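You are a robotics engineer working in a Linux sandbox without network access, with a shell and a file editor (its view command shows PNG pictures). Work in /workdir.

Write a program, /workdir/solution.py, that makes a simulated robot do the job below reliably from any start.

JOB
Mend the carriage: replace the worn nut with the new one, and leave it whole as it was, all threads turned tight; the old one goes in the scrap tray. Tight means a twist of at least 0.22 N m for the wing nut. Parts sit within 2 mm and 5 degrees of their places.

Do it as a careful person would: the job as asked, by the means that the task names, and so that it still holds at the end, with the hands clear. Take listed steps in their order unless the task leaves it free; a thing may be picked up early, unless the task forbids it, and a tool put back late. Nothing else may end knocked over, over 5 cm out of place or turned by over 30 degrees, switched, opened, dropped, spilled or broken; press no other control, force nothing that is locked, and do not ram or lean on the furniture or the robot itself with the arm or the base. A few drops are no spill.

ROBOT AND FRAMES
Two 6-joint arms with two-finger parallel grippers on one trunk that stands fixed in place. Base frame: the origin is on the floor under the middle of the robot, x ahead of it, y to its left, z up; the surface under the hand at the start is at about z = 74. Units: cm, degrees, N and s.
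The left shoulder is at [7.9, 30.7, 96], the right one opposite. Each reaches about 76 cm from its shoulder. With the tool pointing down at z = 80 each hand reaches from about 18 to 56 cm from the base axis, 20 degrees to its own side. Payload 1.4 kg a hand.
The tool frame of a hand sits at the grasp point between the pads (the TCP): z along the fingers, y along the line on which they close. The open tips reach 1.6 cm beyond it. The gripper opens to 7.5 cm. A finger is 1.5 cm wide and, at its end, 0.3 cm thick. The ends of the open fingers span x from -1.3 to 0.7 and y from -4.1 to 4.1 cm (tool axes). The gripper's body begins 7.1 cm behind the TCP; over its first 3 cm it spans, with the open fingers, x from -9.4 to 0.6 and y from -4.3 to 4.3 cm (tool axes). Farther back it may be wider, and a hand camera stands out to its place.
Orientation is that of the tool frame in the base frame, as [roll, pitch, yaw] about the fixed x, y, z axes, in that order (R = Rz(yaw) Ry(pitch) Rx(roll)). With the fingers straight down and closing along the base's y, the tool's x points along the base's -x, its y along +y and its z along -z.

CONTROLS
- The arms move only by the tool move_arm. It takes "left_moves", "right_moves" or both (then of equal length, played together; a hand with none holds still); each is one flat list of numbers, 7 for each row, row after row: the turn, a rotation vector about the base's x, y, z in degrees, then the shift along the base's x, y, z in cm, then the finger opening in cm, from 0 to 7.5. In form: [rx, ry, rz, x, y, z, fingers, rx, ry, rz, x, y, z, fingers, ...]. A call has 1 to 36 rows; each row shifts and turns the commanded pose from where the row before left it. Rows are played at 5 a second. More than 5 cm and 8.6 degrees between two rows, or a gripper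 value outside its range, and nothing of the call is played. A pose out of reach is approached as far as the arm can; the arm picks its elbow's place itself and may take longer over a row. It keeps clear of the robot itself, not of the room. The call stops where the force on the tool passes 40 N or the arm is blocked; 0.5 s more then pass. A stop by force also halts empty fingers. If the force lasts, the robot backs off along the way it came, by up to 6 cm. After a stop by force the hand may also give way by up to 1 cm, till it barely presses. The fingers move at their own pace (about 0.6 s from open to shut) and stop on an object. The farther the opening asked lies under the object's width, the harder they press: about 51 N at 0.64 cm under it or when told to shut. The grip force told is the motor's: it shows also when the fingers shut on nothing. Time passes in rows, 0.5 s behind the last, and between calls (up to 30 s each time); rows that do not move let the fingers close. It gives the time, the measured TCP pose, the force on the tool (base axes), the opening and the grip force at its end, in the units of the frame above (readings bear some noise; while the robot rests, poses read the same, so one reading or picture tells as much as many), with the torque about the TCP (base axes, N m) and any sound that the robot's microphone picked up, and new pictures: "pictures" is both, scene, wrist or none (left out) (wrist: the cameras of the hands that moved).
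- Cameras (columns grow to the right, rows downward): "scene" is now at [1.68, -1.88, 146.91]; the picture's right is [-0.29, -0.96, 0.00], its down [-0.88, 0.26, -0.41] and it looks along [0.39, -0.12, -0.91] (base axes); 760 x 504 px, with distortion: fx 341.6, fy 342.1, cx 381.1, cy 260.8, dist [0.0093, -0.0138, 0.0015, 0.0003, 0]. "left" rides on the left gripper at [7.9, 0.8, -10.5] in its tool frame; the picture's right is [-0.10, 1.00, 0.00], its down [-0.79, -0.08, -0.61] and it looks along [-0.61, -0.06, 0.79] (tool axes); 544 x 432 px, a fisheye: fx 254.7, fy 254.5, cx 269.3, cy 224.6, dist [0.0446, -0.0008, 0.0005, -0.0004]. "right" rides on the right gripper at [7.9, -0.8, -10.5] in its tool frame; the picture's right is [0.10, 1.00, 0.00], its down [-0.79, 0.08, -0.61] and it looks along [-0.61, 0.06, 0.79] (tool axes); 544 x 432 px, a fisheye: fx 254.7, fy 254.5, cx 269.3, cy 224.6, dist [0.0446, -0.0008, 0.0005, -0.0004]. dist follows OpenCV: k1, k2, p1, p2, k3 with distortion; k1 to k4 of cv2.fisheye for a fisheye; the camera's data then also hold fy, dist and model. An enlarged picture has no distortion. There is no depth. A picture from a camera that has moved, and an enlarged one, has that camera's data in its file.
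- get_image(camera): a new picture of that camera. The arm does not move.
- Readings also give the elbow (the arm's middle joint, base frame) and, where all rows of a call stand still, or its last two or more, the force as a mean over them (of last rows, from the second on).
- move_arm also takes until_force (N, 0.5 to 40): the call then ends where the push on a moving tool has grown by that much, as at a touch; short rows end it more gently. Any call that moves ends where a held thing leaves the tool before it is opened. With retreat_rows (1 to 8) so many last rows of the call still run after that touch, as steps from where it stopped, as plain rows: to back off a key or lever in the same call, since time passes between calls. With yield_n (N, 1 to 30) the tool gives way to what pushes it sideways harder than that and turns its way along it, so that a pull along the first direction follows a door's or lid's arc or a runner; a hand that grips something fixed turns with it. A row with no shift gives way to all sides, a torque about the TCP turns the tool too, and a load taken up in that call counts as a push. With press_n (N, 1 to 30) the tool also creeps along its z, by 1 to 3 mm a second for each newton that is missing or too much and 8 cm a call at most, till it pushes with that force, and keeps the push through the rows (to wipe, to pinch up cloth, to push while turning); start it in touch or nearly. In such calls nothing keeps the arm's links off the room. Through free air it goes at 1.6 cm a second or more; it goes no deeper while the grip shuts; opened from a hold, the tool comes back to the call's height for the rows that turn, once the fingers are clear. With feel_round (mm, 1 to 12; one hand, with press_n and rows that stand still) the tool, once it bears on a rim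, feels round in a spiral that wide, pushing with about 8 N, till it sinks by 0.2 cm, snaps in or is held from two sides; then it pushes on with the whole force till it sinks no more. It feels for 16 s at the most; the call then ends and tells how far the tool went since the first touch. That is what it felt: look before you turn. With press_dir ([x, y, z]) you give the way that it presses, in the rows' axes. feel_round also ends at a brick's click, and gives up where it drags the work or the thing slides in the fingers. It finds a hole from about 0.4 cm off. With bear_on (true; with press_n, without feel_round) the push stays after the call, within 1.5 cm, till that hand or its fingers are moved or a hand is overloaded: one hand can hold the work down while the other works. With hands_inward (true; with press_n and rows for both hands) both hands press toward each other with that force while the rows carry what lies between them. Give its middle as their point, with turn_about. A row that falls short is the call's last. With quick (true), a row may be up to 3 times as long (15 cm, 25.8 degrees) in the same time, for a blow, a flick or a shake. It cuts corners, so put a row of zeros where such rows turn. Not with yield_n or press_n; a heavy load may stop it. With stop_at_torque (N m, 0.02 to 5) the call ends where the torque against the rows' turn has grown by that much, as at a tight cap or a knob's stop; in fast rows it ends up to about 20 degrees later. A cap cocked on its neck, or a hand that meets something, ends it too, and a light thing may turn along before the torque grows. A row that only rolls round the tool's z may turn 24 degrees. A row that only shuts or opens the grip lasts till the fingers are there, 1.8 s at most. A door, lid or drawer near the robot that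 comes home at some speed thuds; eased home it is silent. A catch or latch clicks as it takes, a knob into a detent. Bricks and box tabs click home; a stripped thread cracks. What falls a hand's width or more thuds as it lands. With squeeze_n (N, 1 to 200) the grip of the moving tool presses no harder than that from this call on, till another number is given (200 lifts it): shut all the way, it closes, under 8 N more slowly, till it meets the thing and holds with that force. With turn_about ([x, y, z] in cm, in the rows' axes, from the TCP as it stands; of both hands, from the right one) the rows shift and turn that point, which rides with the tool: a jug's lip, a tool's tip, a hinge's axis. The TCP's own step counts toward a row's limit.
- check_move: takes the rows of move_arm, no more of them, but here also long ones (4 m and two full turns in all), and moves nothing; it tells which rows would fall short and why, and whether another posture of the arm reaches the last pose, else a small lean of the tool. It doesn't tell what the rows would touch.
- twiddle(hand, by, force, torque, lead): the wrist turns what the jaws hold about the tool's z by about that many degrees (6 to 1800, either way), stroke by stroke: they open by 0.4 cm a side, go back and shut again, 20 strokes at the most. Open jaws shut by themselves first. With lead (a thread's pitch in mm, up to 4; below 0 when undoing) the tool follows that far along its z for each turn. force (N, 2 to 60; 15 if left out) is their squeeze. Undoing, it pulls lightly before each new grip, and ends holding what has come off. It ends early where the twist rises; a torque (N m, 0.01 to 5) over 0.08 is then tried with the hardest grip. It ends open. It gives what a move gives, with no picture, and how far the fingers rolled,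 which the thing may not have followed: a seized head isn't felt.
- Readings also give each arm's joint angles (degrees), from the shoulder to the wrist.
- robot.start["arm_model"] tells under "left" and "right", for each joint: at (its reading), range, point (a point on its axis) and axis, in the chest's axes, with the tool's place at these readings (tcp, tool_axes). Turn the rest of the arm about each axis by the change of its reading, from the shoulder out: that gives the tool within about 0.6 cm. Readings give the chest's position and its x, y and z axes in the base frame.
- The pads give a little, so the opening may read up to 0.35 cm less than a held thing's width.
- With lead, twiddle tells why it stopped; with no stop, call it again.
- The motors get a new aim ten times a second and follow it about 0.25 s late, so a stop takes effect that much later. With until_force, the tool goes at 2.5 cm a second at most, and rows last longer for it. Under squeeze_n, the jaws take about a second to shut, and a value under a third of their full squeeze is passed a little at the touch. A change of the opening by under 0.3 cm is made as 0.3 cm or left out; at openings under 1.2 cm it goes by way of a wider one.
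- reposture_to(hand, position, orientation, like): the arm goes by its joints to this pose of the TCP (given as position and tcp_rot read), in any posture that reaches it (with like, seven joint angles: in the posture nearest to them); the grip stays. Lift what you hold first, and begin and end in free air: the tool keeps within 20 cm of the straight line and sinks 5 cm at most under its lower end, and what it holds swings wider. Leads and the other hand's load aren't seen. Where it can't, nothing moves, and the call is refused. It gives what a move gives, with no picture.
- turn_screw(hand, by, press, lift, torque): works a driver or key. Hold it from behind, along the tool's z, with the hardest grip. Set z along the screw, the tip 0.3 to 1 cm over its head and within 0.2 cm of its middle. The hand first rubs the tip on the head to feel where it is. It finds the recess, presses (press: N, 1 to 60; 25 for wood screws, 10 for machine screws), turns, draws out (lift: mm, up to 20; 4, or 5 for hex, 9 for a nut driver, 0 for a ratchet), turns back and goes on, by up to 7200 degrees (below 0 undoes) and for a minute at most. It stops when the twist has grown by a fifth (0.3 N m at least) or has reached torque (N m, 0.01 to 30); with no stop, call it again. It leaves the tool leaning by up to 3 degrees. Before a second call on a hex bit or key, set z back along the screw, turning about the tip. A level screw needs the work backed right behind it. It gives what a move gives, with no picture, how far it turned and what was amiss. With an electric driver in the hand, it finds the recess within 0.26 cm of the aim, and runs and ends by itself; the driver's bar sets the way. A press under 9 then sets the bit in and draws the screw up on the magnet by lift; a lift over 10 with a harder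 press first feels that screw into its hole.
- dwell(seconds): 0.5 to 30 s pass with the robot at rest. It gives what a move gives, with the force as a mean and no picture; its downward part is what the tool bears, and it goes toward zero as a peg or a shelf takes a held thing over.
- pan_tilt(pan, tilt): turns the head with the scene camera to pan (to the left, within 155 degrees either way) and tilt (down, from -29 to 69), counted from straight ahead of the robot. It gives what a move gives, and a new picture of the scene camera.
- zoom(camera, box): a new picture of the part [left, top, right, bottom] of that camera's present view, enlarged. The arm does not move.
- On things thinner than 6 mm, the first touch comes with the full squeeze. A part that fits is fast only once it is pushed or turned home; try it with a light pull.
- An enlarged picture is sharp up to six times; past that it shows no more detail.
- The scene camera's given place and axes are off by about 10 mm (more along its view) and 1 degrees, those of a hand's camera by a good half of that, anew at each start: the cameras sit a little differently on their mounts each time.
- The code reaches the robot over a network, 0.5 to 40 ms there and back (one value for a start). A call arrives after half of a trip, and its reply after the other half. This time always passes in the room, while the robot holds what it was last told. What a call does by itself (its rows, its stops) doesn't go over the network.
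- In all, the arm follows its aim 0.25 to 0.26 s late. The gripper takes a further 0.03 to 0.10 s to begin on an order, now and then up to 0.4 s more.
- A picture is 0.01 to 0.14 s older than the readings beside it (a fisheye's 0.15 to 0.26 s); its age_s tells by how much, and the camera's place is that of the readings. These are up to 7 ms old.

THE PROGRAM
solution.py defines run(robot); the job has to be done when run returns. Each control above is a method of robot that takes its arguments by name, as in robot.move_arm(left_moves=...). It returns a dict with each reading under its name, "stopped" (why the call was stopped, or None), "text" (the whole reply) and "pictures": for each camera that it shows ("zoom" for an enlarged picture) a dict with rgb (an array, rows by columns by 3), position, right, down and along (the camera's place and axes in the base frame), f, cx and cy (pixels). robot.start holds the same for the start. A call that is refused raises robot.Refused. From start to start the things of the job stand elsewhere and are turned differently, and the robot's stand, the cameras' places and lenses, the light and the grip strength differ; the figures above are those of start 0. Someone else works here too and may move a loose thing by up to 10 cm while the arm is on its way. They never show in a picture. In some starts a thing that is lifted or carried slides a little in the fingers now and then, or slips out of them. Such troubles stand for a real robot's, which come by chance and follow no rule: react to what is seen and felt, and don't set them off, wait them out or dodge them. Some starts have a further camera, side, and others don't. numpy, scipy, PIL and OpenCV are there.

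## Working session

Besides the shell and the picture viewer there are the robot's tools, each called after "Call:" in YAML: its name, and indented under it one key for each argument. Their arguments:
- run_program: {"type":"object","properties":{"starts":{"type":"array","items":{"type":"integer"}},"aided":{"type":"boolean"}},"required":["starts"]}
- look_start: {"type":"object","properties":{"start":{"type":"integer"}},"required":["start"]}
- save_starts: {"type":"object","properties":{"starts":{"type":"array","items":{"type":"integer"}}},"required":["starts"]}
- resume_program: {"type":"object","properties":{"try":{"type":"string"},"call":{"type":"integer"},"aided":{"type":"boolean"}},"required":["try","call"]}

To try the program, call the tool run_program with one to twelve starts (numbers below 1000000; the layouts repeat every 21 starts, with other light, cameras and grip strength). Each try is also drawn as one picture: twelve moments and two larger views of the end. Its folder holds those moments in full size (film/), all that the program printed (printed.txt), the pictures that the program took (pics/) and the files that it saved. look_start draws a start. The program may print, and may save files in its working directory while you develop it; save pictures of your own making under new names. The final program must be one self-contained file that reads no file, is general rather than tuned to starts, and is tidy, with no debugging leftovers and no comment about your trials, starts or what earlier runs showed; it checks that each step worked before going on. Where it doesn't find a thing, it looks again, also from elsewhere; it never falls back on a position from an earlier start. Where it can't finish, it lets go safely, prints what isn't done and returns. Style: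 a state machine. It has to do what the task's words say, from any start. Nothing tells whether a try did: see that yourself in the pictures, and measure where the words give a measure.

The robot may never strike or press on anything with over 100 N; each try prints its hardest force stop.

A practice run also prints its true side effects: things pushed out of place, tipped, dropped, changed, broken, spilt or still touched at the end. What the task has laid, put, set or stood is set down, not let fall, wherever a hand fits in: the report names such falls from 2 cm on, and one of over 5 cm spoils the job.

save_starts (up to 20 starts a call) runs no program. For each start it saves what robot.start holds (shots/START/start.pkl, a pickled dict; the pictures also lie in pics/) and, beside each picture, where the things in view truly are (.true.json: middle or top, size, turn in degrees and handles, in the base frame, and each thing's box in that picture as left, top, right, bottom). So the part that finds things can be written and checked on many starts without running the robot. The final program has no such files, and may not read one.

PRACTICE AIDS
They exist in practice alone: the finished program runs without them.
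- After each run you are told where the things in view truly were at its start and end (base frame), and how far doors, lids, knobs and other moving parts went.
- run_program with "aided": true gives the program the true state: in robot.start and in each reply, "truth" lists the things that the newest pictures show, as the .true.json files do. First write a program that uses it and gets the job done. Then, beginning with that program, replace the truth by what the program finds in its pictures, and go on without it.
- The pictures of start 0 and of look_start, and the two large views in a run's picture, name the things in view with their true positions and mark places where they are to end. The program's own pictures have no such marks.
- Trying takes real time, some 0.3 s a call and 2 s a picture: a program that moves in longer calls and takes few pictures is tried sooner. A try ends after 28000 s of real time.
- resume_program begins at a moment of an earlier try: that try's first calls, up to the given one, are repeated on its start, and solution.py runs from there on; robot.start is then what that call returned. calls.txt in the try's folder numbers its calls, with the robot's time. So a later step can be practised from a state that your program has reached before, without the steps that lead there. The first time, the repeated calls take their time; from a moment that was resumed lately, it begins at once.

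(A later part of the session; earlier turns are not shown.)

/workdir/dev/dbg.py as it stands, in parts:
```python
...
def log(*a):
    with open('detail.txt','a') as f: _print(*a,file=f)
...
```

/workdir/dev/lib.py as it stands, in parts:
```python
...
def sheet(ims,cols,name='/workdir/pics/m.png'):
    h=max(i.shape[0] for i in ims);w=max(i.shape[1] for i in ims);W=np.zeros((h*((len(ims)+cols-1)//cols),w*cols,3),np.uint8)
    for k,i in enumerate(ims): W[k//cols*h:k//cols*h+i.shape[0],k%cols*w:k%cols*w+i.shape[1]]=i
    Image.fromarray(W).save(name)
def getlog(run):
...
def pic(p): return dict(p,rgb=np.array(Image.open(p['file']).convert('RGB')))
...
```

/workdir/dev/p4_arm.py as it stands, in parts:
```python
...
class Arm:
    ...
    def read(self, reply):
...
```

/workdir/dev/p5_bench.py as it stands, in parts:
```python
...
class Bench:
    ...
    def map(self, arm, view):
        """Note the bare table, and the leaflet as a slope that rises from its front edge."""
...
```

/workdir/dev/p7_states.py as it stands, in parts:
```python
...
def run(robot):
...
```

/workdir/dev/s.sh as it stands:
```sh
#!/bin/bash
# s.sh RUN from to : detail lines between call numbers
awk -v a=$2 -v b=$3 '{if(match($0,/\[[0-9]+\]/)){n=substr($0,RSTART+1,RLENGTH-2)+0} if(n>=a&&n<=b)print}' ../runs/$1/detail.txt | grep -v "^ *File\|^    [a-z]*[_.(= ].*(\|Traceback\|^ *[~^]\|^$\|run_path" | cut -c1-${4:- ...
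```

Call:
run_program:
  starts: [414,400,387,382,383,395,380,385]
  aided: true

```text
start 414: the program ran to its end; ended at 1703 s after 1179 calls; force stops 0; side effects: carriage keeper is still touched; picture: runs/061_start414/film.png
truly, at the start (base frame, cm): new nut middle [39.9, 21.6, 76.0], turned 148.0 degrees; keeper plate middle [53.5, 7.0, 78.4], turned -90.0 degrees; wing nut middle [53.5, 13.4, 79.9], turned -90.0 degrees; wing nut middle [53.5, 0.6, 79.9], turned -90.0 degrees; worn nut middle [53.5, 7.0, 79.2], turned -90.0 degrees; scrap tray top [56.0, -29.0, 74.4], turned -93.0 degrees; scrap tray middle [56.0, -29.0, 75.4], turned -93.0 degrees
truly, at the end (base frame, cm): new nut middle [45.5, 8.2, 76.0], turned 67.0 degrees; keeper plate middle [34.7, 6.9, 74.4], turned -93.0 degrees; wing nut middle [49.4, 24.0, 75.1], turned -4.0 degrees; wing nut middle [37.8, 3.5, 75.1], turned 102.0 degrees; worn nut middle [56.3, -29.0, 76.4], turned 93.0 degrees; scrap tray top [56.0, -29.0, 74.4], turned -93.0 degrees; scrap tray middle [56.0, -29.0, 75.4], turned -93.0 degrees
take_off_plate: the keeper plate did not come up with the hand
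  at call 461
OK   worn nut 510..559 from [-4.67 -1.9   6.63] h-0.2 t2.3 | [-1.91 -0.57  4.  ] h4.2 t0.4
OK   worn nut 585..649 from [ 1.63 -6.97  9.09] h-2.9 t2.4 | [-1.27 -2.67  4.06] h-90.5 t0.4
OK   worn nut 675..721 from [  2.04 -12.5    9.21] h-105.0 t2.6 | [  5.22 -13.35   2.21] h-88.1 t97.6 > [-19.07 -21.16   0.  ] h-165.2 t0.0
  setback the worn nut is not where it was 728
OK   worn nut 764..811 from [-2.45 -0.71  7.36] h135.4 t3.0 | [-0.66 -0.17  5.04] h33.8 t77.2 > [-26.6    8.86   0.  ] h-155.9 t0.0
OK   worn nut 832..885 from [-9.19 -4.31  5.74] h-133.9 t2.1 | [-5.86 -3.79  0.92] h158.5 t21.2
OK   new nut 942..992 from [ 0.96 -0.18  6.7 ] h0.2 t2.3 | [-2.33  1.14  4.01] h4.5 t0.5
OK   new nut 1018..1025 from [ 0.79 -4.85  9.69] h-0.3 t3.5 | [-10.24 -22.22   0.  ] h-14.7 t0.0
OK   new nut 1046..1057 from [-4.91 -6.72  8.64] h-3.1 t3.6 | [-7.7  -4.31  0.  ] h-50.8 t0.0
OK   new nut 1077..1122 from [-3.95 -3.15  8.86] h-29.7 t2.4 | [-10.55  -3.46   2.82] h-109.6 t103.1 > [-27.44   5.39   0.  ] h-75.9 t0.0
OK   new nut 1138..1147 from [-2.98 -0.08  6.05] h-10.6 t1.8 | [-7.92  1.21  0.  ] h-23.1 t0.0
  setback the wing nut is not where it was 1153
ENDED the left hand is held off its way 1179
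STOPPED

start 400: the program ran to its end; ended at 1332 s after 897 calls; force stops 0; side effects: none; picture: runs/061_start400/film.png
truly, at the start (base frame, cm): new nut middle [50.1, 30.9, 76.0], turned -16.0 degrees; keeper plate middle [48.5, -8.0, 78.4], turned -90.0 degrees; wing nut middle [48.5, -1.6, 79.9], turned -90.0 degrees; wing nut middle [48.5, -14.4, 79.9], turned -90.0 degrees; worn nut middle [48.5, -8.0, 79.2], turned -90.0 degrees; scrap tray top [51.0, -44.0, 74.4], turned -93.0 degrees; scrap tray middle [51.0, -44.0, 75.4], turned -93.0 degrees; leaflet middle [72.0, -8.3, 87.3], turned -110.0 degrees
truly, at the end (base frame, cm): new nut middle [34.9, 11.6, 76.0], turned 142.0 degrees; keeper plate middle [36.7, -14.1, 74.4], turned -89.0 degrees; wing nut middle [30.1, -6.3, 74.7], turned -65.0 degrees; wing nut middle [38.2, -39.0, 75.1], turned -10.0 degrees; worn nut middle [38.3, -10.8, 76.6], turned 95.0 degrees; scrap tray top [51.0, -44.0, 74.4], turned -93.0 degrees; scrap tray middle [51.0, -44.0, 75.4], turned -93.0 degrees; leaflet middle [72.0, -8.3, 87.3], turned -110.0 degrees
  setback in recover the worn nut is not where it was 512
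  setback in recover the worn nut is not where it was 527
  setback in recover the worn nut is not where it was 542
  setback in recover the worn nut is not where it was 557
FAIL worn nut 459..557 from [  1.83 -14.12   7.76] h-17.4 t2.1 | [  2.59 -21.84   3.94] h11.3 t179.7 > [-21.21  -4.29   2.25] h93.3 t97.8 > [-21.22  -4.3    2.26] h95.3 t97.5 > [-21.22  -4.28   2.25] h94.7 t97.4 > [-21.21  -4.32   2.3 ] h94.0 t97.1
OK   new nut 579..587 from [1.57 4.15 9.08] h-171.8 t3.0 | [-5.74 26.46  0.  ] h-148.6 t0.0
OK   new nut 605..655 from [ 1.44 -0.53  8.7 ] h-179.6 t3.5 | [-1.64  1.77  4.07] h-178.4 t0.2
OK   new nut 679..729 from [0.62 0.72 7.36] h-180.0 t2.7 | [-1.42  2.61  4.08] h-179.5 t0.2
OK   new nut 750..798 from [-3.76  5.85  8.81] h-177.4 t1.8 | [-21.26  -4.45   2.18] h-87.9 t97.4 > [-19.94  -6.2    0.  ] h-91.8 t0.0
OK   new nut 814..875 from [-2.39 -0.06  6.08] h-173.4 t1.2 | [-8.81  6.96  3.1 ] h126.1 t104.5 > [-13.59  19.59   0.  ] h52.4 t0.0
  setback the wing nut is not where it was 881
ENDED the wing nut is not where it was 897
STOPPED

start 387: the program ran to its end; ended at 1727 s after 1074 calls; force stops 0; side effects: carriage nut worn is still touched; picture: runs/061_start387/film.png
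truly, at the start (base frame, cm): new nut middle [40.8, 19.6, 76.0], turned 40.0 degrees; keeper plate middle [53.5, 17.0, 78.4], turned -90.0 degrees; wing nut middle [53.5, 23.4, 79.9], turned -90.0 degrees; wing nut middle [53.5, 10.6, 79.9], turned -90.0 degrees; worn nut middle [53.5, 17.0, 79.2], turned -90.0 degrees; scrap tray top [56.0, -19.0, 74.4], turned -93.0 degrees; scrap tray middle [56.0, -19.0, 75.4], turned -93.0 degrees
truly, at the end (base frame, cm): new nut middle [45.3, 15.9, 76.0], turned -99.0 degrees; keeper plate middle [39.8, 32.1, 74.4], turned -93.0 degrees; wing nut middle [49.1, 33.5, 75.1], turned 7.0 degrees; wing nut middle [42.7, 7.1, 75.1], turned -9.0 degrees; worn nut middle [42.9, 10.6, 76.2], turned 30.0 degrees; scrap tray top [56.0, -19.0, 74.4], turned -93.0 degrees; scrap tray middle [56.0, -19.0, 75.4], turned -93.0 degrees
  setback in recover the worn nut is not where it was 469
  setback in recover the worn nut is not where it was 485
OK   worn nut 412..530 from [-6.86 -1.47  6.7 ] h-0.1 t1.5 | [-6.35  3.14  2.51] h-18.1 t101.2 > [-20.7   -1.35   2.63] h-72.9 t103.1 > [-20.71  -1.36   2.62] h-161.4 t102.5 > [-20.71  -1.37   2.62] h-161.4 t102.5 > [-20.71  -1.03   0.  ] h92.0 t0.0
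  setback in recover the worn nut is not where it was 581
  setback in recover the worn nut is not where it was 598
  setback in recover the worn nut is not where it was 612
  setback in recover the worn nut is not where it was 629
FAIL worn nut 552..629 from [-7.06  0.48  5.88] h99.5 t0.7 | [-10.27  -8.11   2.7 ] h52.7 t97.3 > [-10.48  -7.98   3.29] h6.6 t97.1 > [-10.01  -8.24   1.99] h23.8 t97.0 > [-10.39  -8.06   2.97] h49.0 t97.3
OK   new nut 653..756 from [-1.2   0.14  6.28] h-7.6 t2.0 | [-10.16   0.16   2.3 ] h-48.0 t103.6 > [-20.9   -0.35   0.  ] h-93.7 t0.0
OK   new nut 771..828 from [-0.65 -0.25  5.98] h-2.5 t1.8 | [-7.05  6.97  2.6 ] h-33.7 t102.7 > [-20.7   -1.12   0.  ] h-96.3 t0.0
  setback the left arm was stopped: stopped in row 8 (left hand): the held thing left the tool; the commanded pose is now the measured one 844
recover: the new nut slipped out of the fingers
OK   new nut 876..979 from [ 0.46 -0.65  6.25] h-0.4 t2.0 | [-14.12   0.07   2.72] h57.6 t103.2 > [-20.95  -1.28   2.55] h-39.1 t101.8 > [-20.75  -1.25   0.  ] h-39.0 t0.0
OK   new nut 995..1008 from [-3.4  -0.68  5.94] h-4.4 t1.6 | [-8.18 -1.08  0.  ] h-9.2 t0.0
  setback the wing nut is not where it was 1014
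  setback the left hand is held off its way 1050
  setback the left hand is held off its way 1061
  setback the left hand is held off its way 1072
STOPPED

start 382: the program ran to its end; ended at 2192 s after 1537 calls; force stops 0; side effects: none; picture: runs/061_start382/film.png
truly, at the start (base frame, cm): new nut middle [34.4, 23.9, 76.0], turned -9.0 degrees; keeper plate middle [48.5, 12.0, 78.4], turned -90.0 degrees; wing nut middle [48.5, 18.4, 79.9], turned -90.0 degrees; wing nut middle [48.5, 5.6, 79.9], turned -90.0 degrees; worn nut middle [48.5, 12.0, 79.2], turned -90.0 degrees; scrap tray top [51.0, -24.0, 74.4], turned -93.0 degrees; scrap tray middle [51.0, -24.0, 75.4], turned -93.0 degrees; leaflet middle [70.8, 26.0, 87.3], turned -89.0 degrees
truly, at the end (base frame, cm): new nut middle [40.2, 14.3, 76.0], turned -73.0 degrees; keeper plate middle [35.9, 9.8, 74.4], turned -84.0 degrees; wing nut middle [48.4, 28.3, 75.1], turned 2.0 degrees; wing nut middle [28.1, 13.5, 74.8], turned -85.0 degrees; worn nut middle [38.1, 9.8, 76.6], turned -114.0 degrees; scrap tray top [51.0, -24.0, 74.4], turned -93.0 degrees; scrap tray middle [51.0, -24.0, 75.4], turned -93.0 degrees; leaflet middle [70.8, 26.0, 87.3], turned -89.0 degrees
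OK   worn nut 400..447 from [-9.68 -0.74  4.29] h-0.1 t1.7 | [-7.54 -0.03  0.49] h-94.1 t11.5
OK   worn nut 469..537 from [-8.87  2.29  6.1 ] h-109.3 t1.1 | [-5.79  2.32  0.91] h-78.7 t22.5
  setback in recover the worn nut was not found 649
  setback in recover the worn nut was not found 736
  setback in recover the worn nut was not found 823
  setback in recover the worn nut was not found 910
FAIL worn nut 560..910 from [-8.39 -2.61  6.36] h-78.5 t1.4 | 
OK   new nut 932..980 from [-3.36  3.22  7.79] h-157.8 t1.3 | [-5.37  4.43  0.79] h-151.7 t25.3
OK   new nut 998..1010 from [-1.79  1.27  6.1 ] h-176.9 t1.5 | [-7.67  6.66  0.  ] h-110.7 t0.0
OK   new nut 1030..1077 from [-0.16  0.51  8.3 ] h-172.8 t1.9 | [-2.12  2.13  4.03] h-158.6 t0.1
  setback in recover the left hand is held off its way 1118
  setback in recover the new nut is not where it was 1125
  setback in recover the new nut is not where it was 1167
  setback in recover the new nut is not where it was 1209
FAIL new nut 1095..1209 from [-0.27  0.7   6.26] h-178.6 t1.8 | [-6.38  2.91  2.69] h173.3 t101.6 > [-6.21  2.94  2.49] h-136.0 t103.6 > [-6.2   2.9   2.42] h-162.2 t103.5
  setback in recover the wing nut did not come up with the hand 1289
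  setback in recover the wing nut is not where it was 1337
OK   wing nut 1236..1382 from [-6.15 -7.71  5.01] h-118.2 t0.1 | [ -7.59 -10.38   0.86] h-49.3 t89.8 > [ -6.97 -10.87   0.25] h-51.1 t83.5 > [ -7.06 -10.66   0.77] h-49.8 t89.5 > [-19.9    0.96   0.  ] h-158.6 t0.0
  setback in recover the wing nut is not where it was 1417
  setback in recover the left hand is held off its way 1458
  setback in recover the left hand is held off its way 1517
  setback in recover the left hand is held off its way 1534
FAIL wing nut 1398..1534 from [-0.05 -6.57  7.76] h-118.8 t0.4 | [-6.35 -9.22  1.54] h-126.4 t124.7 > [-6.14 -9.45  0.76] h-128.3 t85.4 > [-21.51   1.4    0.72] h175.4 t88.2
STOPPED

start 383: the program ran to its end; ended at 2332 s after 1576 calls; force stops 0; side effects: none; picture: runs/061_start383/film.png
truly, at the start (base frame, cm): new nut middle [51.8, 33.1, 76.0], turned -32.0 degrees; keeper plate middle [48.5, 2.0, 78.4], turned -90.0 degrees; wing nut middle [48.5, 8.4, 79.9], turned -90.0 degrees; wing nut middle [48.5, -4.4, 79.9], turned -90.0 degrees; worn nut middle [48.5, 2.0, 79.2], turned -90.0 degrees; scrap tray top [51.0, -34.0, 74.4], turned -93.0 degrees; scrap tray middle [51.0, -34.0, 75.4], turned -93.0 degrees
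truly, at the end (base frame, cm): new nut middle [44.6, 2.3, 80.1], turned 93.0 degrees; keeper plate middle [37.3, 2.2, 74.4], turned -89.0 degrees; wing nut middle [48.2, 18.6, 75.1], turned -16.0 degrees; wing nut middle [48.6, -6.9, 76.3], turned -153.0 degrees; worn nut middle [40.0, 1.7, 76.6], turned -82.0 degrees; scrap tray top [51.0, -34.0, 74.4], turned -93.0 degrees; scrap tray middle [51.0, -34.0, 75.4], turned -93.0 degrees; leaflet middle [73.9, 14.0, 87.3], turned -73.0 degrees
OK   worn nut 395..402 from [-2.8   0.79  6.65] h-0.2 t1.9 | [-0.22 -0.03  3.6 ] h-0.7 t10.9
OK   worn nut 467..515 from [-8.9   2.06  3.45] h-1.3 t1.7 | [-7.45  2.57  0.56] h-94.4 t12.5
  setback in recover the worn nut was not found 626
  setback in recover the worn nut was not found 715
  setback in recover the worn nut was not found 804
  setback in recover the worn nut was not found 893
FAIL worn nut 539..893 from [-6.85 -1.64  6.54] h-109.6 t1.1 | 
OK   new nut 914..982 from [0.16 1.93 8.91] h-176.6 t2.9 | [-12.55  12.46   2.6 ] h95.3 t101.8 > [-13.41  15.07   0.  ] h93.5 t0.0
OK   new nut 1000..1012 from [ 0.65 -0.36  8.31] h0.2 t1.4 | [14.51 -0.77  0.  ] h5.6 t0.0
  setback in recover the new nut was not found 1185
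  setback in recover the new nut was not found 1302
  setback in recover the new nut was not found 1419
  setback in recover the new nut was not found 1536
FAIL new nut 1069..1536 from [-0.37  1.01  6.75] h0.4 t2.9 | 
  setback in recover the wing nut cannot be reached 1571
  setback in recover the wing nut cannot be reached 1572
  setback in recover the wing nut cannot be reached 1573
  setback in recover the wing nut cannot be reached 1574
FAIL wing nut 1557..1574 from [ 0.23 -7.09  7.84] h118.6 t0.6 | [ 0.12 -8.9   0.95] h116.1 t1.5
STOPPED

start 395: the program ran to its end; ended at 3037 s after 1972 calls; force stops 1, the hardest at 40 N; side effects: none; picture: runs/061_start395/film.png
truly, at the start (base frame, cm): new nut middle [53.1, 32.8, 76.0], turned 135.0 degrees; keeper plate middle [53.5, 12.0, 78.4], turned -90.0 degrees; wing nut middle [53.5, 18.4, 79.9], turned -90.0 degrees; wing nut middle [53.5, 5.6, 79.9], turned -90.0 degrees; worn nut middle [53.5, 12.0, 79.2], turned -90.0 degrees; scrap tray top [56.0, -24.0, 74.4], turned -93.0 degrees; scrap tray middle [56.0, -24.0, 75.4], turned -93.0 degrees
truly, at the end (base frame, cm): new nut middle [31.2, 26.9, 76.0], turned 73.0 degrees; keeper plate middle [35.9, 6.7, 74.4], turned -93.0 degrees; wing nut middle [31.9, 20.0, 74.8], turned -5.0 degrees; wing nut middle [42.8, 5.3, 75.1], turned -31.0 degrees; worn nut middle [28.8, 21.6, 76.0], turned 129.0 degrees; scrap tray top [56.0, -24.0, 74.4], turned -93.0 degrees; leaflet middle [74.1, 12.5, 87.3], turned -78.0 degrees
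take_off_plate: the left arm was stopped: stopped in row 7 (left hand): the held thing left the tool; the commanded pose is now the measured one
  at call 448
recover: the keeper plate slipped out of the fingers
OK   worn nut 483..568 from [-8.52  0.43  6.9 ] h-0.0 t1.4 | [-32.72   3.44   2.31] h-50.5 t97.1 > [-23.23   9.26   0.  ] h-168.6 t0.0
OK   worn nut 587..594 from [-3.2  -0.02  6.1 ] h-168.5 t1.1 | [-0.46 -0.07  3.47] h10.7 t10.5
  setback in recover the worn nut was not found 754
  setback in recover the worn nut was not found 855
  setback in recover the worn nut was not found 956
  setback in recover the worn nut was not found 1078
FAIL worn nut 653..1078 from [-8.55  0.29  6.01] h-4.4 t1.2 | 
OK   new nut 1100..1142 from [1.15 0.04 8.99] h0.5 t3.1 | [-0.8   1.63  4.01] h3.3 t0.1
  setback in recover the left hand is held off its way 1280
  setback in recover the new nut was not found 1494
  setback in recover the new nut was not found 1642
  setback in recover the new nut was not found 1792
FAIL new nut 1160..1792 from [-0.2   1.33  8.3 ] h1.1 t2.2 | [-13.07   7.55   3.92] h32.2 t179.7 > [-18.32   5.64   1.79] h-25.9 t103.2 > [-17.34  -1.4    3.34] h115.8 t107.0
  setback the wing nut is not where it was 1801
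  setback in recover the left arm was stopped: stopped in row 1 (left hand): the force on the tool passed its limit at 40 N (the readings are from after the stop); the commanded pose is now the measured one 1877
  setback in recover the wing nut is not where it was 1900
  setback in recover the right hand is held off its way 1962
  setback in recover the wing nut is not where it was 1969
FAIL wing nut 1833..1969 from [-3.03  5.9   7.45] h-106.4 t0.4 | [-7.74 10.11  0.91] h-77.8 t90.7 > [-22.21   7.02   1.92] h133.4 t91.4 > [-21.52   9.17   0.47] h72.6 t88.4
STOPPED

start 380: the program ran to its end; ended at 1891 s after 1145 calls; force stops 0; side effects: none; picture: runs/061_start380/film.png
truly, at the start (base frame, cm): new nut middle [63.4, 18.4, 76.0], turned -161.0 degrees; keeper plate middle [48.5, -3.0, 78.4], turned -90.0 degrees; wing nut middle [48.5, 3.4, 79.9], turned -90.0 degrees; wing nut middle [48.5, -9.4, 79.9], turned -90.0 degrees; worn nut middle [48.5, -3.0, 79.2], turned -90.0 degrees; scrap tray top [51.0, -39.0, 74.4], turned -93.0 degrees; scrap tray middle [51.0, -39.0, 75.4], turned -93.0 degrees
truly, at the end (base frame, cm): new nut middle [46.6, -4.4, 79.8], turned -60.0 degrees; keeper plate middle [37.7, -2.5, 74.4], turned -90.0 degrees; wing nut middle [48.7, 4.8, 79.1], turned -30.0 degrees; wing nut middle [47.8, -19.2, 75.1], turned -169.0 degrees; worn nut middle [29.3, -11.4, 76.2], turned 34.0 degrees; scrap tray top [51.0, -39.0, 74.4], turned -93.0 degrees; scrap tray middle [51.0, -39.0, 75.4], turned -93.0 degrees; leaflet middle [80.9, -10.2, 87.3], turned -76.0 degrees
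  setback in recover the worn nut is not where it was 421
OK   worn nut 403..464 from [ 1.19 -9.37  8.56] h-11.2 t2.0 | [18.62 -8.4   2.58] h-79.2 t97.6 > [18.67 -8.37  2.51] h-26.9 t97.4 > [-19.56  -8.47   0.  ] h-171.0 t0.0
OK   worn nut 486..540 from [ 1.13 -8.96  8.28] h178.1 t1.2 | [ 0.79 -4.86  5.15] h-133.6 t29.2
OK   worn nut 564..612 from [ 0.79 -3.55  8.34] h-138.3 t1.4 | [-1.31 -0.03  3.78] h137.3 t15.6
OK   worn nut 636..688 from [ 0.67 -5.37  8.43] h130.1 t1.3 | [-0.25 -1.17  3.89] h40.0 t17.7
  setback in recover the left arm was stopped: out of reach 761
  setback in recover the left arm was stopped: out of reach 764
  setback in recover the left arm was stopped: out of reach 768
  setback in recover the left arm was stopped: out of reach 771
FAIL worn nut 712..771 from [ 1.47 -9.12  8.59] h29.6 t1.7 | [10.32 -6.05  3.97] h-18.5 t179.6 > [-17.69  -9.55   2.39] h12.2 t100.5
  setback in recover the left arm was stopped: out of reach 998
  setback in recover the left arm was stopped: out of reach 1001
  setback in recover the left arm was stopped: out of reach 1004
  setback in recover the left arm was stopped: out of reach 1007
FAIL new nut 808..1007 from [ 1.01 -0.23  8.52] h-0.2 t2.5 | [-17.69  -9.53   2.4 ] h-167.5 t100.4
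  setback in recover the wing nut cannot be reached 1140
  setback in recover the wing nut cannot be reached 1141
  setback in recover the wing nut cannot be reached 1142
  setback in recover the wing nut cannot be reached 1143
FAIL wing nut 1030..1143 from [0.26 6.24 7.97] h-121.9 t0.8 | [2.08 7.27 1.23] h59.1 t2.0
STOPPED

start 385: the program ran to its end; ended at 2215 s after 1453 calls; force stops 0; side effects: carriage nut worn is still touched; picture: runs/061_start385/film.png
truly, at the start (base frame, cm): new nut middle [51.3, 31.3, 76.0], turned 41.0 degrees; keeper plate middle [48.5, 12.0, 78.4], turned -90.0 degrees; wing nut middle [48.5, 18.4, 79.9], turned -90.0 degrees; wing nut middle [48.5, 5.6, 79.9], turned -90.0 degrees; worn nut middle [48.5, 12.0, 79.2], turned -90.0 degrees; scrap tray top [51.0, -24.0, 74.4], turned -93.0 degrees; scrap tray middle [51.0, -24.0, 75.4], turned -93.0 degrees; leaflet middle [74.7, 20.1, 87.3], turned -84.0 degrees
truly, at the end (base frame, cm): new nut middle [36.2, 21.4, 76.0], turned -84.0 degrees; keeper plate middle [37.3, 6.2, 74.4], turned -91.0 degrees; wing nut middle [41.2, 17.3, 75.1], turned -26.0 degrees; wing nut middle [49.1, -4.6, 75.1], turned -39.0 degrees; worn nut middle [40.5, 13.5, 76.5], turned 152.0 degrees; scrap tray top [51.0, -24.0, 74.4], turned -93.0 degrees; leaflet middle [74.7, 20.1, 87.3], turned -84.0 degrees; scrap tray middle [51.0, -24.0, 75.4], turned -93.0 degrees
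OK   worn nut 413..461 from [-5.69  1.72  6.  ] h0.4 t1.5 | [-2.5   0.85  4.07] h-89.2 t0.1
  setback in recover the worn nut was not found 598
  setback in recover the worn nut was not found 713
  setback in recover the worn nut was not found 828
  setback in recover the worn nut was not found 943
FAIL worn nut 483..943 from [-6.76  1.52  5.99] h-88.6 t1.0 | 
OK   new nut 966..1055 from [-4.01  3.86  8.88] h-9.0 t2.5 | [-11.87  14.18   2.38] h9.5 t102.0 > [-18.92   1.34   0.  ] h-107.8 t0.0
OK   new nut 1071..1120 from [-3.56 -0.19  6.25] h-171.6 t1.5 | [-4.68 -1.05  3.57] h173.8 t120.0 > [-20.29  -0.38   0.  ] h72.5 t0.0
OK   new nut 1135..1192 from [-4.83 -0.33  5.99] h10.2 t1.4 | [-15.17   3.17   2.24] h8.9 t96.9 > [-20.15   2.45   0.  ] h-84.0 t0.0
  setback in recover the wing nut has been moved 1246
OK   new nut 1211..1319 from [-6.33  0.18  5.93] h-16.3 t1.5 | [-7.34 -0.47  0.55] h-13.2 t14.0
OK   new nut 1336..1386 from [-5.04  2.25  6.04] h-1.2 t1.3 | [-12.14   0.78   0.52] h-1.0 t0.8
OK   wing nut 1403..1418 from [-4.97  5.6   7.63] h-112.0 t0.7 | [-7.35  5.26  0.  ] h-116.5 t0.0
  setback the left hand is held off its way 1428
  setback the left hand is held off its way 1439
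  setback the left hand is held off its way 1451
STOPPED
```

```bash
cd /workdir/dev; cat t5.py; cat p2_vision.py; ./s.sh 061_start382 556 600 150
```

```text
exec(open('t4.py').read().split("if __name__")[0])
ims=[]
for arg in sys.argv[1:]:
    run,*n=arg.split(':');b,a,t,s,v,log=rebuild(run,*map(int,n))
    t0=time.time()
    if t.holder:
        t.ride(a);b.see_held(a)
    else: b.sight(a,t,s['guesses'],s['offsets'],s['doubt'],v)
    m=LAST[0];print(arg,m.count,round(m.share,2),dp(a.camera@m.M),round(time.time()-t0,2))
    ims.append(label(overlay(m) if hasattr(m,'debug') else v.rgb.astype(np.uint8),f'{arg} {m and m.count} {m and m.share:.2f}'))
sheet(ims,3)


# ---------------------------------------------------------------- pictures and edge fitting

# Colour weights that are higher inside an outline than outside it; ANY takes any contrast.
WARM = np.array([1., 0, -1])
BRIGHT_RED = np.array([1., 0, 0])
RED = np.array([.5, -1, .5])
NOT_BLUE = np.array([0, 2., -2])
LIGHT = np.ones(3) / 3
DARK = -LIGHT
ANY = np.zeros(3)


class View:
    """A picture and its lens."""

    def __init__(self, picture):
        self.rgb = np.asarray(picture['rgb'], np.float32)
        self.size = np.array(self.rgb.shape[1::-1])
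        self.f = np.array([picture['f'], picture.get('fy', picture['f'])])
        self.centre = np.array([picture['cx'], picture['cy']])
        self.fisheye = np.array(picture['dist'][:4]) if picture.get('model') == 'fisheye' else None

    def bend(self, angle):
        return angle * (1 + sum(k * angle ** (2 * i + 2) for i, k in enumerate(self.fisheye)))

    def project(self, X):
        if self.fisheye is None:
            return X[..., :2] / np.maximum(X[..., 2:], .5) * self.f + self.centre
        r = norm(X[..., :2], axis=-1, keepdims=True) + 1e-9
        return X[..., :2] / r * self.bend(np.minimum(np.arctan2(r, X[..., 2:]), 1.6)) * self.f + self.centre

    def rays(self, uv):
        xy = (np.asarray(uv, float) - self.centre) / self.f
        if self.fisheye is not None:
            r = norm(xy, axis=-1, keepdims=True) + 1e-9
            angles = np.linspace(0, 1.5, 200)
            xy = xy / r * np.tan(np.interp(r, self.bend(angles), angles))
        return np.concatenate([xy, np.ones_like(xy[..., :1])], -1)

    def shows(self, X, margin=4):
        uv = self.project(X)
        return (X[..., 2] > 2) & (uv > margin).all(-1) & (uv < self.size - 1 - margin).all(-1)

    def blurred(self, sigma):
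        soft = copy.copy(self)
        soft.rgb = cv2.GaussianBlur(self.rgb, (0, 0), sigma)
        return soft

    def colours(self, uv):
        flat = np.asarray(uv, np.float32).reshape(len(uv), -1, 2)
        out = cv2.remap(self.rgb, flat[..., 0], flat[..., 1], cv2.INTER_LINEAR, borderMode=cv2.BORDER_REPLICATE)
        return out.reshape(uv.shape[:-1] + (3,))


def rounded(a, b, r, step=.3, centre=(0, 0)):
    """Outline of a rounded rectangle: rows of x, y and the outward normal."""
    rows = []
    for k, corner in enumerate([(a - r, b - r), (r - a, b - r), (r - a, r - b), (a - r, r - b)]):
        n = np.array([np.cos(k * np.pi / 2), np.sin(k * np.pi / 2)])
        length = 2 * ((a if k % 2 else b) - r)
        count = round(length / step)
        for i in range(count):
            rows.append([*(corner + r * n + np.array([n[1], -n[0]]) * length * (1 - (i + .5) / count)), *n])
        count = round(r * np.pi / 2 / step)
        for i in range(count):
            angle = (k + (i + .5) / count) * np.pi / 2
            n = np.array([np.cos(angle), np.sin(angle)])
            rows.append([*(corner + r * n), *n])
    return np.array(rows) + [*centre, 0, 0]


def circle(r, centre=(0, 0), count=24):
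    angle = (np.arange(count) + .5) * 2 * np.pi / count
    n = np.c_[np.cos(angle), np.sin(angle)]
    return np.c_[r * n + centre, n]


def rim(outline, z, colour):
    """Edge samples (point, tangent, colour weights) of an outline at height z."""
    n = len(outline)
    return np.c_[outline[:, :2], np.broadcast_to(z, n), -outline[:, 3], outline[:, 2], np.zeros(n),
                 np.tile(colour, (n, 1))]


def line(a, b, colour, count):
    """Edge samples from a to b, with the inside on their left as the camera sees them."""
    a, b = np.array(a, float), np.array(b, float)
    return np.c_[np.linspace(a, b, count), np.tile(np.r_[(b - a) / norm(b - a), colour], (count, 1))]


def facing(outline, eye):
    return ((eye[:2] - outline[:, :2]) * outline[:, 2:]).sum(1) > 0


def lathe(*profile, centre=(0, 0)):
    """Corner points of a round part from its (radius, height) profile."""
    return np.vstack([rim(circle(r, centre, 48), z, ANY)[:, :3] for r, z in profile])


def slab(outline, z0, z1):
    return np.vstack([rim(outline, z, ANY)[:, :3] for z in (z0, z1)])


def silhouette(corners, eye, colour, step):
    """Edge samples round a convex part as it is seen from the eye."""
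    rays = corners - eye
    along = rays.mean(0)
    u = np.cross(along, (.6, .8, .01))
    v = np.cross(along, u)
    image = rays @ np.c_[u / norm(u), v / norm(v)] / (rays @ along)[:, None] * (along @ along)
    ring = ConvexHull(image).vertices[::-1]
    ring = np.r_[ring, ring[0]]
    ends = np.r_[0, np.cumsum(norm(np.diff(image[ring], axis=0), axis=1))]
    at = np.interp(np.arange(step / 2, ends[-1], step), ends, np.arange(len(ring)))
    a, b = corners[ring[at.astype(int)]], corners[ring[at.astype(int) + 1]]
    return np.c_[a + (at % 1)[:, None] * (b - a), (b - a) / norm(b - a, axis=1)[:, None], np.tile(colour, (len(at), 1))]


def prism(outline, z0, z1, grow=0.):
    """A convex solid as rows of half spaces."""
    o = outline[np.unique(outline[:, 2:].round(2), axis=0, return_index=True)[1]]
    sides = np.c_[o[:, 2:], np.zeros(len(o)), -(o[:, :2] * o[:, 2:]).sum(1) - grow]
    return np.r_[sides, [[0, 0, 1, -z1 - grow], [0, 0, -1, z0]]]


def hull(points, grow=0.):
    return np.unique(ConvexHull(points).equations.round(5), axis=0) - [0, 0, 0, grow]


def placed(solids, M):
    return [S @ inv(M) for S in solids]


def hidden(points, eye, solids):
    out = np.zeros(len(points), bool)
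    for S in solids:
        depth, rate = points @ S[:, :3].T + S[:, 3], (eye - points) @ S[:, :3].T
        t = -depth / np.where(np.abs(rate) < 1e-9, 1e-9, rate)
        out |= np.where(rate >= 0, t, 1).min(1) > np.maximum(np.where(rate < 0, t, 0).max(1), .004)
    return out


def unhidden(edges, eye, solids):
    return edges[~hidden(edges[:, :3], eye, solids)]


def normals(view, M, edges):
    """Pixel, tangent and outward normal of every sample."""
    uv = view.project(carry(M, edges[:, :3]))
    t = view.project(carry(M, edges[:, :3] + .01 * edges[:, 3:6])) - uv
    t /= norm(t, axis=1)[:, None] + 1e-12
    return uv, t, np.c_[-t[:, 1], t[:, 0]]


def strength(step, edges):
    """How much a colour step from outside to inside speaks for each edge."""
    colour = edges[:, 6:]
    return np.where(colour.any(1), (step * colour).sum(-1), norm(step, axis=-1) / 1.7)


def visible(view, M, model, blockers):
    eye = inv(M)[:3, 3]
    edges = unhidden(model(eye), eye, placed(blockers, inv(M)))
    return edges[view.shows(carry(M, edges[:, :3]))]


def scan(view, guesses, offsets, model, gap, blockers=(), keep=1):
    """The guesses, each moved by its best offset, whose edges stand out most; gap is in pixels."""
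    soft, ranked = view.blurred(gap / 2), []
    for M in guesses:
        edges = visible(view, M, model, blockers)
        if len(edges) >= 8:
            n = gap * normals(view, M, edges)[2]
            uv = view.project(carry(M, edges[:, :3]) + offsets[:, None])
            score = np.tanh(strength(soft.colours(uv - n) - soft.colours(uv + n), edges) / 25).mean(1)
            ranked.append((score.max(), pose(offsets[score.argmax()]) @ M))
    return [M for _, M in sorted(ranked, key=lambda entry: -entry[0])[:keep]]


def search(view, M, edges, reach):
    """Where the picture has each edge, within reach pixels of the model."""
    offsets = np.arange(-reach - 3, reach + 3.1, .5)
    uv, t, n = normals(view, M, edges)
    grid = (uv[:, None, None] + offsets[:, None, None] * n[:, None, None]
            + np.array([-1.5, 0, 1.5])[:, None] * t[:, None, None])
    slope = 2 * gaussian_filter1d(view.colours(grid).mean(2), 2, axis=1, order=1, mode='nearest')
    g = strength(-slope.swapaxes(0, 1), edges).T
    core = g[:, 6:-6]
    peaks = np.where((core >= g[:, 5:-7]) & (core >= g[:, 7:-5]), core, 0)
    k = np.argmax(peaks * np.exp(-.5 * (offsets[6:-6] / reach) ** 2), 1)
    i = np.arange(len(edges))
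    a, b, c = g[i, k + 5], g[i, k + 6], g[i, k + 7]
    offset = offsets[k + 6] + .5 * np.clip(.5 * (a - c) / np.minimum(a - 2 * b + c, -1e-6), -1, 1)
    return uv + offset[:, None] * n, n, peaks[i, k] > 2


class Match:
    """A fitted pose in the camera's frame, with its support and its information matrix."""

    def __init__(self, M, count=0, share=0., information=None):
        self.M, self.count, self.share, self.information = M, count, share, information

    def worth(self):
        return self.count * self.share


def fit(view, guess, model, doubt, reaches=(12, 7, 4, 3, 3), blockers=(), start=None):
    """Fit model(eye) -> edges to the picture; doubt is the covariance of the guess."""
    M = guess if start is None else start
    prior = inv(doubt)
    for reach in reaches:
        edges = visible(view, M, model, blockers)
        if len(edges) < 8:
            return Match(M)
        points = edges[:, :3]
        found, n, clear = search(view, M, edges, reach)
        for tolerance in (.6, .4, .3, .25):
            X = carry(M, points)
            uv = view.project(X)
            error = ((found - uv) * n).sum(1)
            g = np.stack([((view.project(X + 1e-3 * axis) - uv) * n).sum(1) for axis in M[:3, :3].T], 1) * 1e3
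            J = np.c_[np.radians(np.cross(points, g)), g]
            s = max(1., reach * tolerance)
            w = clear / (1 + (error / s) ** 2) ** 2 / (1.5 * s) ** 2
            information = J.T @ (J * w[:, None])
            M = M @ twist(np.linalg.solve(information + prior, J.T @ (w * error) - prior @ untwist(inv(guess) @ M)))
    good = clear & (np.abs(((found - view.project(carry(M, points))) * n).sum(1)) < 1.5)
    return dmatch(Match(M, good.sum(), good.mean(), information), view, points, good)  # DEV
    return Match(M, good.sum(), good.mean(), information)
  [567] l worn nut 10 0.25 [-1.22  0.81  3.  ] h-5.0 t0.7  [([37.2, 10.1, 76.2], -83.0, 109)]
  [568] l worn nut 8 0.15 [-13.39  -1.28   0.78] h-156.6 t1.4  [([37.2, 10.1, 76.2], -83.0, 109)]
  [569] l worn nut 6 0.11 [-2.97 -1.37  1.19] h-168.3 t2.3  [([37.2, 10.1, 76.2], -83.0, 109)]
  [570] l worn nut 11 0.17 [-0.45  4.41  4.  ] h-48.6 t1.4  [([37.2, 10.1, 76.2], -83.0, 109)]
  [575] l worn nut 9 0.15 [-0.34 -0.78  3.01] h-10.0 t1.4  [([37.2, 10.1, 76.2], -83.0, 109)]
  [576] l worn nut 8 0.15 [-12.69   1.6    0.7 ] h-108.4 t2.3  [([37.2, 10.1, 76.2], -83.0, 109)]
  [577] l worn nut 9 0.15 [-3.2  -1.62  1.2 ] h-168.4 t1.3  [([37.2, 10.1, 76.2], -83.0, 109)]
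  [578] l worn nut 5 0.24 [-2.8   3.24  4.  ] h-156.5 t2.7  [([37.2, 10.1, 76.2], -83.0, 109)]
  [583] l worn nut 4 0.07 [-1.15  1.16  3.2 ] h-10.0 t0.9  [([37.2, 10.1, 76.2], -83.0, 109)]
  [584] l worn nut 9 0.17 [-12.75  -0.58   0.78] h-24.2 t1.1  [([37.2, 10.1, 76.2], -83.0, 109)]
  [585] l worn nut 5 0.09 [-2.95 -1.72  1.2 ] h-168.5 t1.6  [([37.2, 10.1, 76.2], -83.0, 109)]
  [586] l worn nut 7 0.26 [-0.53 -3.56  4.  ] h-60.5 t0.3  [([37.2, 10.1, 76.2], -83.0, 109)]
```

```bash
cd /workdir/dev; cat t4.py; cat > t36.py <<'E'
exec(open('lib.py').read())
ims=[]
for a in sys.argv[1:]:
    run,*ns=a.split(':');log=getlog(run)
    for n in map(int,ns):
        while not log[n][2]['pictures']: n+=1
        im=pic(list(log[n][2]['pictures'].values())[0])['rgb'];im=cv2.resize(im,(480,400),interpolation=cv2.INTER_AREA)
        cv2.putText(im,f'{run[-3:]}:{n}',(5,22),0,.7,(255,255,0),2);ims.append(im)
sheet(ims,4)
E
for r in 383:545:560 395:660:675 385:490:505 383:1075:1100; do IFS=: read s a b <<<$r; echo $s; ./s.sh 061_start$s $a $b 130 | head -7; done; python3 t36.py 061_start382:565:568 061_start383:544:547 061_start395:658:661 061_start385:488:491 061_start383:1074:1077:1083:1090
```

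```text
# t4.py RUN:n[:k] ...  redo sightings offline with the current code and show overlays
exec(open('lib.py').read())
import sys
LOGS={}
def starter(run,log):
    if os.path.exists('/workdir/runs/'+run+'/state_0.pkl'): return Fake(log)
    class R: start=pickle.load(open(sorted(glob.glob('/workdir/runs/*_'+run.split('_')[1]+'/state_0.pkl'))[-1],'rb'))['start']
    return R
def rebuild(run,n,k=-1):
    if run not in LOGS: LOGS[run]=(getlog(run),pickle.load(open(f'/workdir/runs/{run}/sights.pkl','rb')))
    log,S=LOGS[run];s=[s for s in S if s['n']==n][k]
    a=Arm(starter(run,log),s['side']);a.hand,a.mount,a.width=s['hand'],s['mount'],s['width']
    b=Bench();setshape(b,s['bare'])
    for t,p in zip(b.things,s['poses']):
        if p is not None: t.lay(p)
    t=b.things[s['thing']]
    if s['held']: t.holder,t.offset,a.load=a,inv(a.hand)@t.rest,t
    v=View(pic(log[n][2]['pictures']['zoom']));a.zoom=lambda *x:v
    return b,a,t,s,v,log
LAST=[None]
def dsight(bench,arm,thing,guesses,offsets,doubt,view,best): LAST[0]=best
def label(im,text): cv2.putText(im,text,(5,20),0,.6,(255,255,0),2);return im
if __name__=='__main__':
    ims=[]
    for arg in sys.argv[1:]:
        run,*n=arg.split(':');b,a,t,s,v,log=rebuild(run,*map(int,n))
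        b.sight(a,t,s['guesses'],s['offsets'],s['doubt'],v);m=LAST[0]
        ims.append(label(overlay(m) if hasattr(m,'debug') else v.rgb.astype(np.uint8),f'{arg} {m and m.count} {m and m.share:.2f}'))
    sheet(ims,3)
383
  [546] l worn nut 4 0.06 [-1.04  1.25  3.  ] h5.0 t0.6  [([38.0, 2.3, 76.2], -94.0, 109)]
  [547] l worn nut 7 0.14 [-12.57   6.44   0.89] h-127.6 t1.8  [([38.0, 2.3, 76.2], -94.0, 109)]
  [548] l worn nut 6 0.10 [-3.12 -0.73  1.2 ] h160.4 t0.2  [([38.0, 2.3, 76.2], -94.0, 109)]
  [549] l worn nut 9 0.15 [-1.31  4.62  4.  ] h-175.6 t1.3  [([38.0, 2.3, 76.2], -94.0, 109)]
  [554] l worn nut 10 0.16 [-1.38  0.86  3.  ] h5.0 t4.7  [([38.0, 2.3, 76.2], -94.0, 109)]
  [555] l worn nut 7 0.13 [-12.13   3.84   0.79] h-67.6 t1.2  [([38.0, 2.3, 76.2], -94.0, 109)]
  [556] l worn nut 3 0.05 [-3.29 -0.99  1.2 ] h160.3 t3.2  [([38.0, 2.3, 76.2], -94.0, 109)]
395
  [660] l worn nut 3 0.06 [-1.23  1.12  3.  ] h5.0 t1.5  [([37.6, 10.8, 76.9], -40.0, 105)]
  [661] l worn nut 11 0.20 [-17.11  -3.45   0.8 ] h-10.4 t1.8  [([37.6, 10.8, 76.9], -40.0, 105)]
  [662] l worn nut 4 0.07 [-3.    0.39  1.2 ] h-94.4 t3.4  [([37.6, 10.8, 76.9], -40.0, 105)]
  [663] l worn nut 7 0.11 [-0.45 -3.75  4.  ] h-70.4 t0.4  [([37.6, 10.8, 76.9], -40.0, 105)]
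  [668] l worn nut 9 0.15 [-1.31  0.88  3.  ] h-0.2 t4.3  [([37.6, 10.8, 76.9], -40.0, 105)]
  [669] l worn nut 8 0.16 [-16.85   0.77   0.86] h-34.5 t0.9  [([37.6, 10.8, 76.9], -40.0, 105)]
  [670] l worn nut 2 0.03 [-3.    0.12  1.2 ] h-94.4 t1.5  [([37.6, 10.8, 76.9], -40.0, 105)]
385
  [490] l worn nut 4 0.07 [-1.1   1.18  3.  ] h-0.1 t1.2  [([38.7, 10.9, 76.8], -74.0, 180)]
  [491] l worn nut 6 0.10 [-8.62 -1.21 -0.2 ] h-138.3 t0.2  [([38.7, 10.9, 76.8], -74.0, 180)]
  [492] l worn nut 41 0.44 [-9.73 -1.15  4.6 ] h-111.3 t131.0  [([38.7, 10.9, 76.8], -74.0, 180)]
  [493] l worn nut 9 0.17 [-12.67   1.81   0.73] h-94.6 t2.2  [([38.7, 10.9, 76.8], -74.0, 180)]
  [494] l worn nut 5 0.09 [-3.    0.97  1.2 ] h-178.6 t0.8  [([38.7, 10.9, 76.8], -74.0, 180)]
  [495] l worn nut 10 0.19 [-1.63  4.61  4.  ] h-94.7 t0.9  [([38.7, 10.9, 76.8], -74.0, 180)]
  [500] l worn nut 9 0.16 [-1.3   0.85  3.  ] h9.9 t2.2  [([38.7, 10.9, 76.8], -74.0, 180)]
383
  [1077] l new nut 19 0.18 [-0.82  1.37  3.5 ] h44.4 t4.4  [([44.6, 2.3, 80.1], 93.0, 4)]
  [1078] l new nut 28 0.47 [-2.24 -2.34  0.07] h-45.7 t0.7  [([44.6, 2.3, 80.1], 93.0, 4)]
  [1079] l new nut 56 0.59 [-3.61 -0.32  1.78] h6.0 t12.0  [([44.6, 2.3, 80.1], 93.0, 4)]
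  [1080] l new nut 42 0.41 [-9.68  0.41  1.32] h-133.3 t8.8  [([44.6, 2.3, 80.1], 93.0, 4)]
  [1081] l new nut 47 0.49 [-4.42  0.65  1.34] h13.9 t4.6  [([44.6, 2.3, 80.1], 93.0, 4)]
  [1082] l new nut 63 0.58 [-1.86 -1.63  4.13] h55.9 t2.4  [([44.6, 2.3, 80.1], 93.0, 4)]
  [1087] l new nut 33 0.31 [-1.24  0.12  3.38] h-10.8 t0.7  [([44.6, 2.3, 80.1], 93.0, 4)]
```

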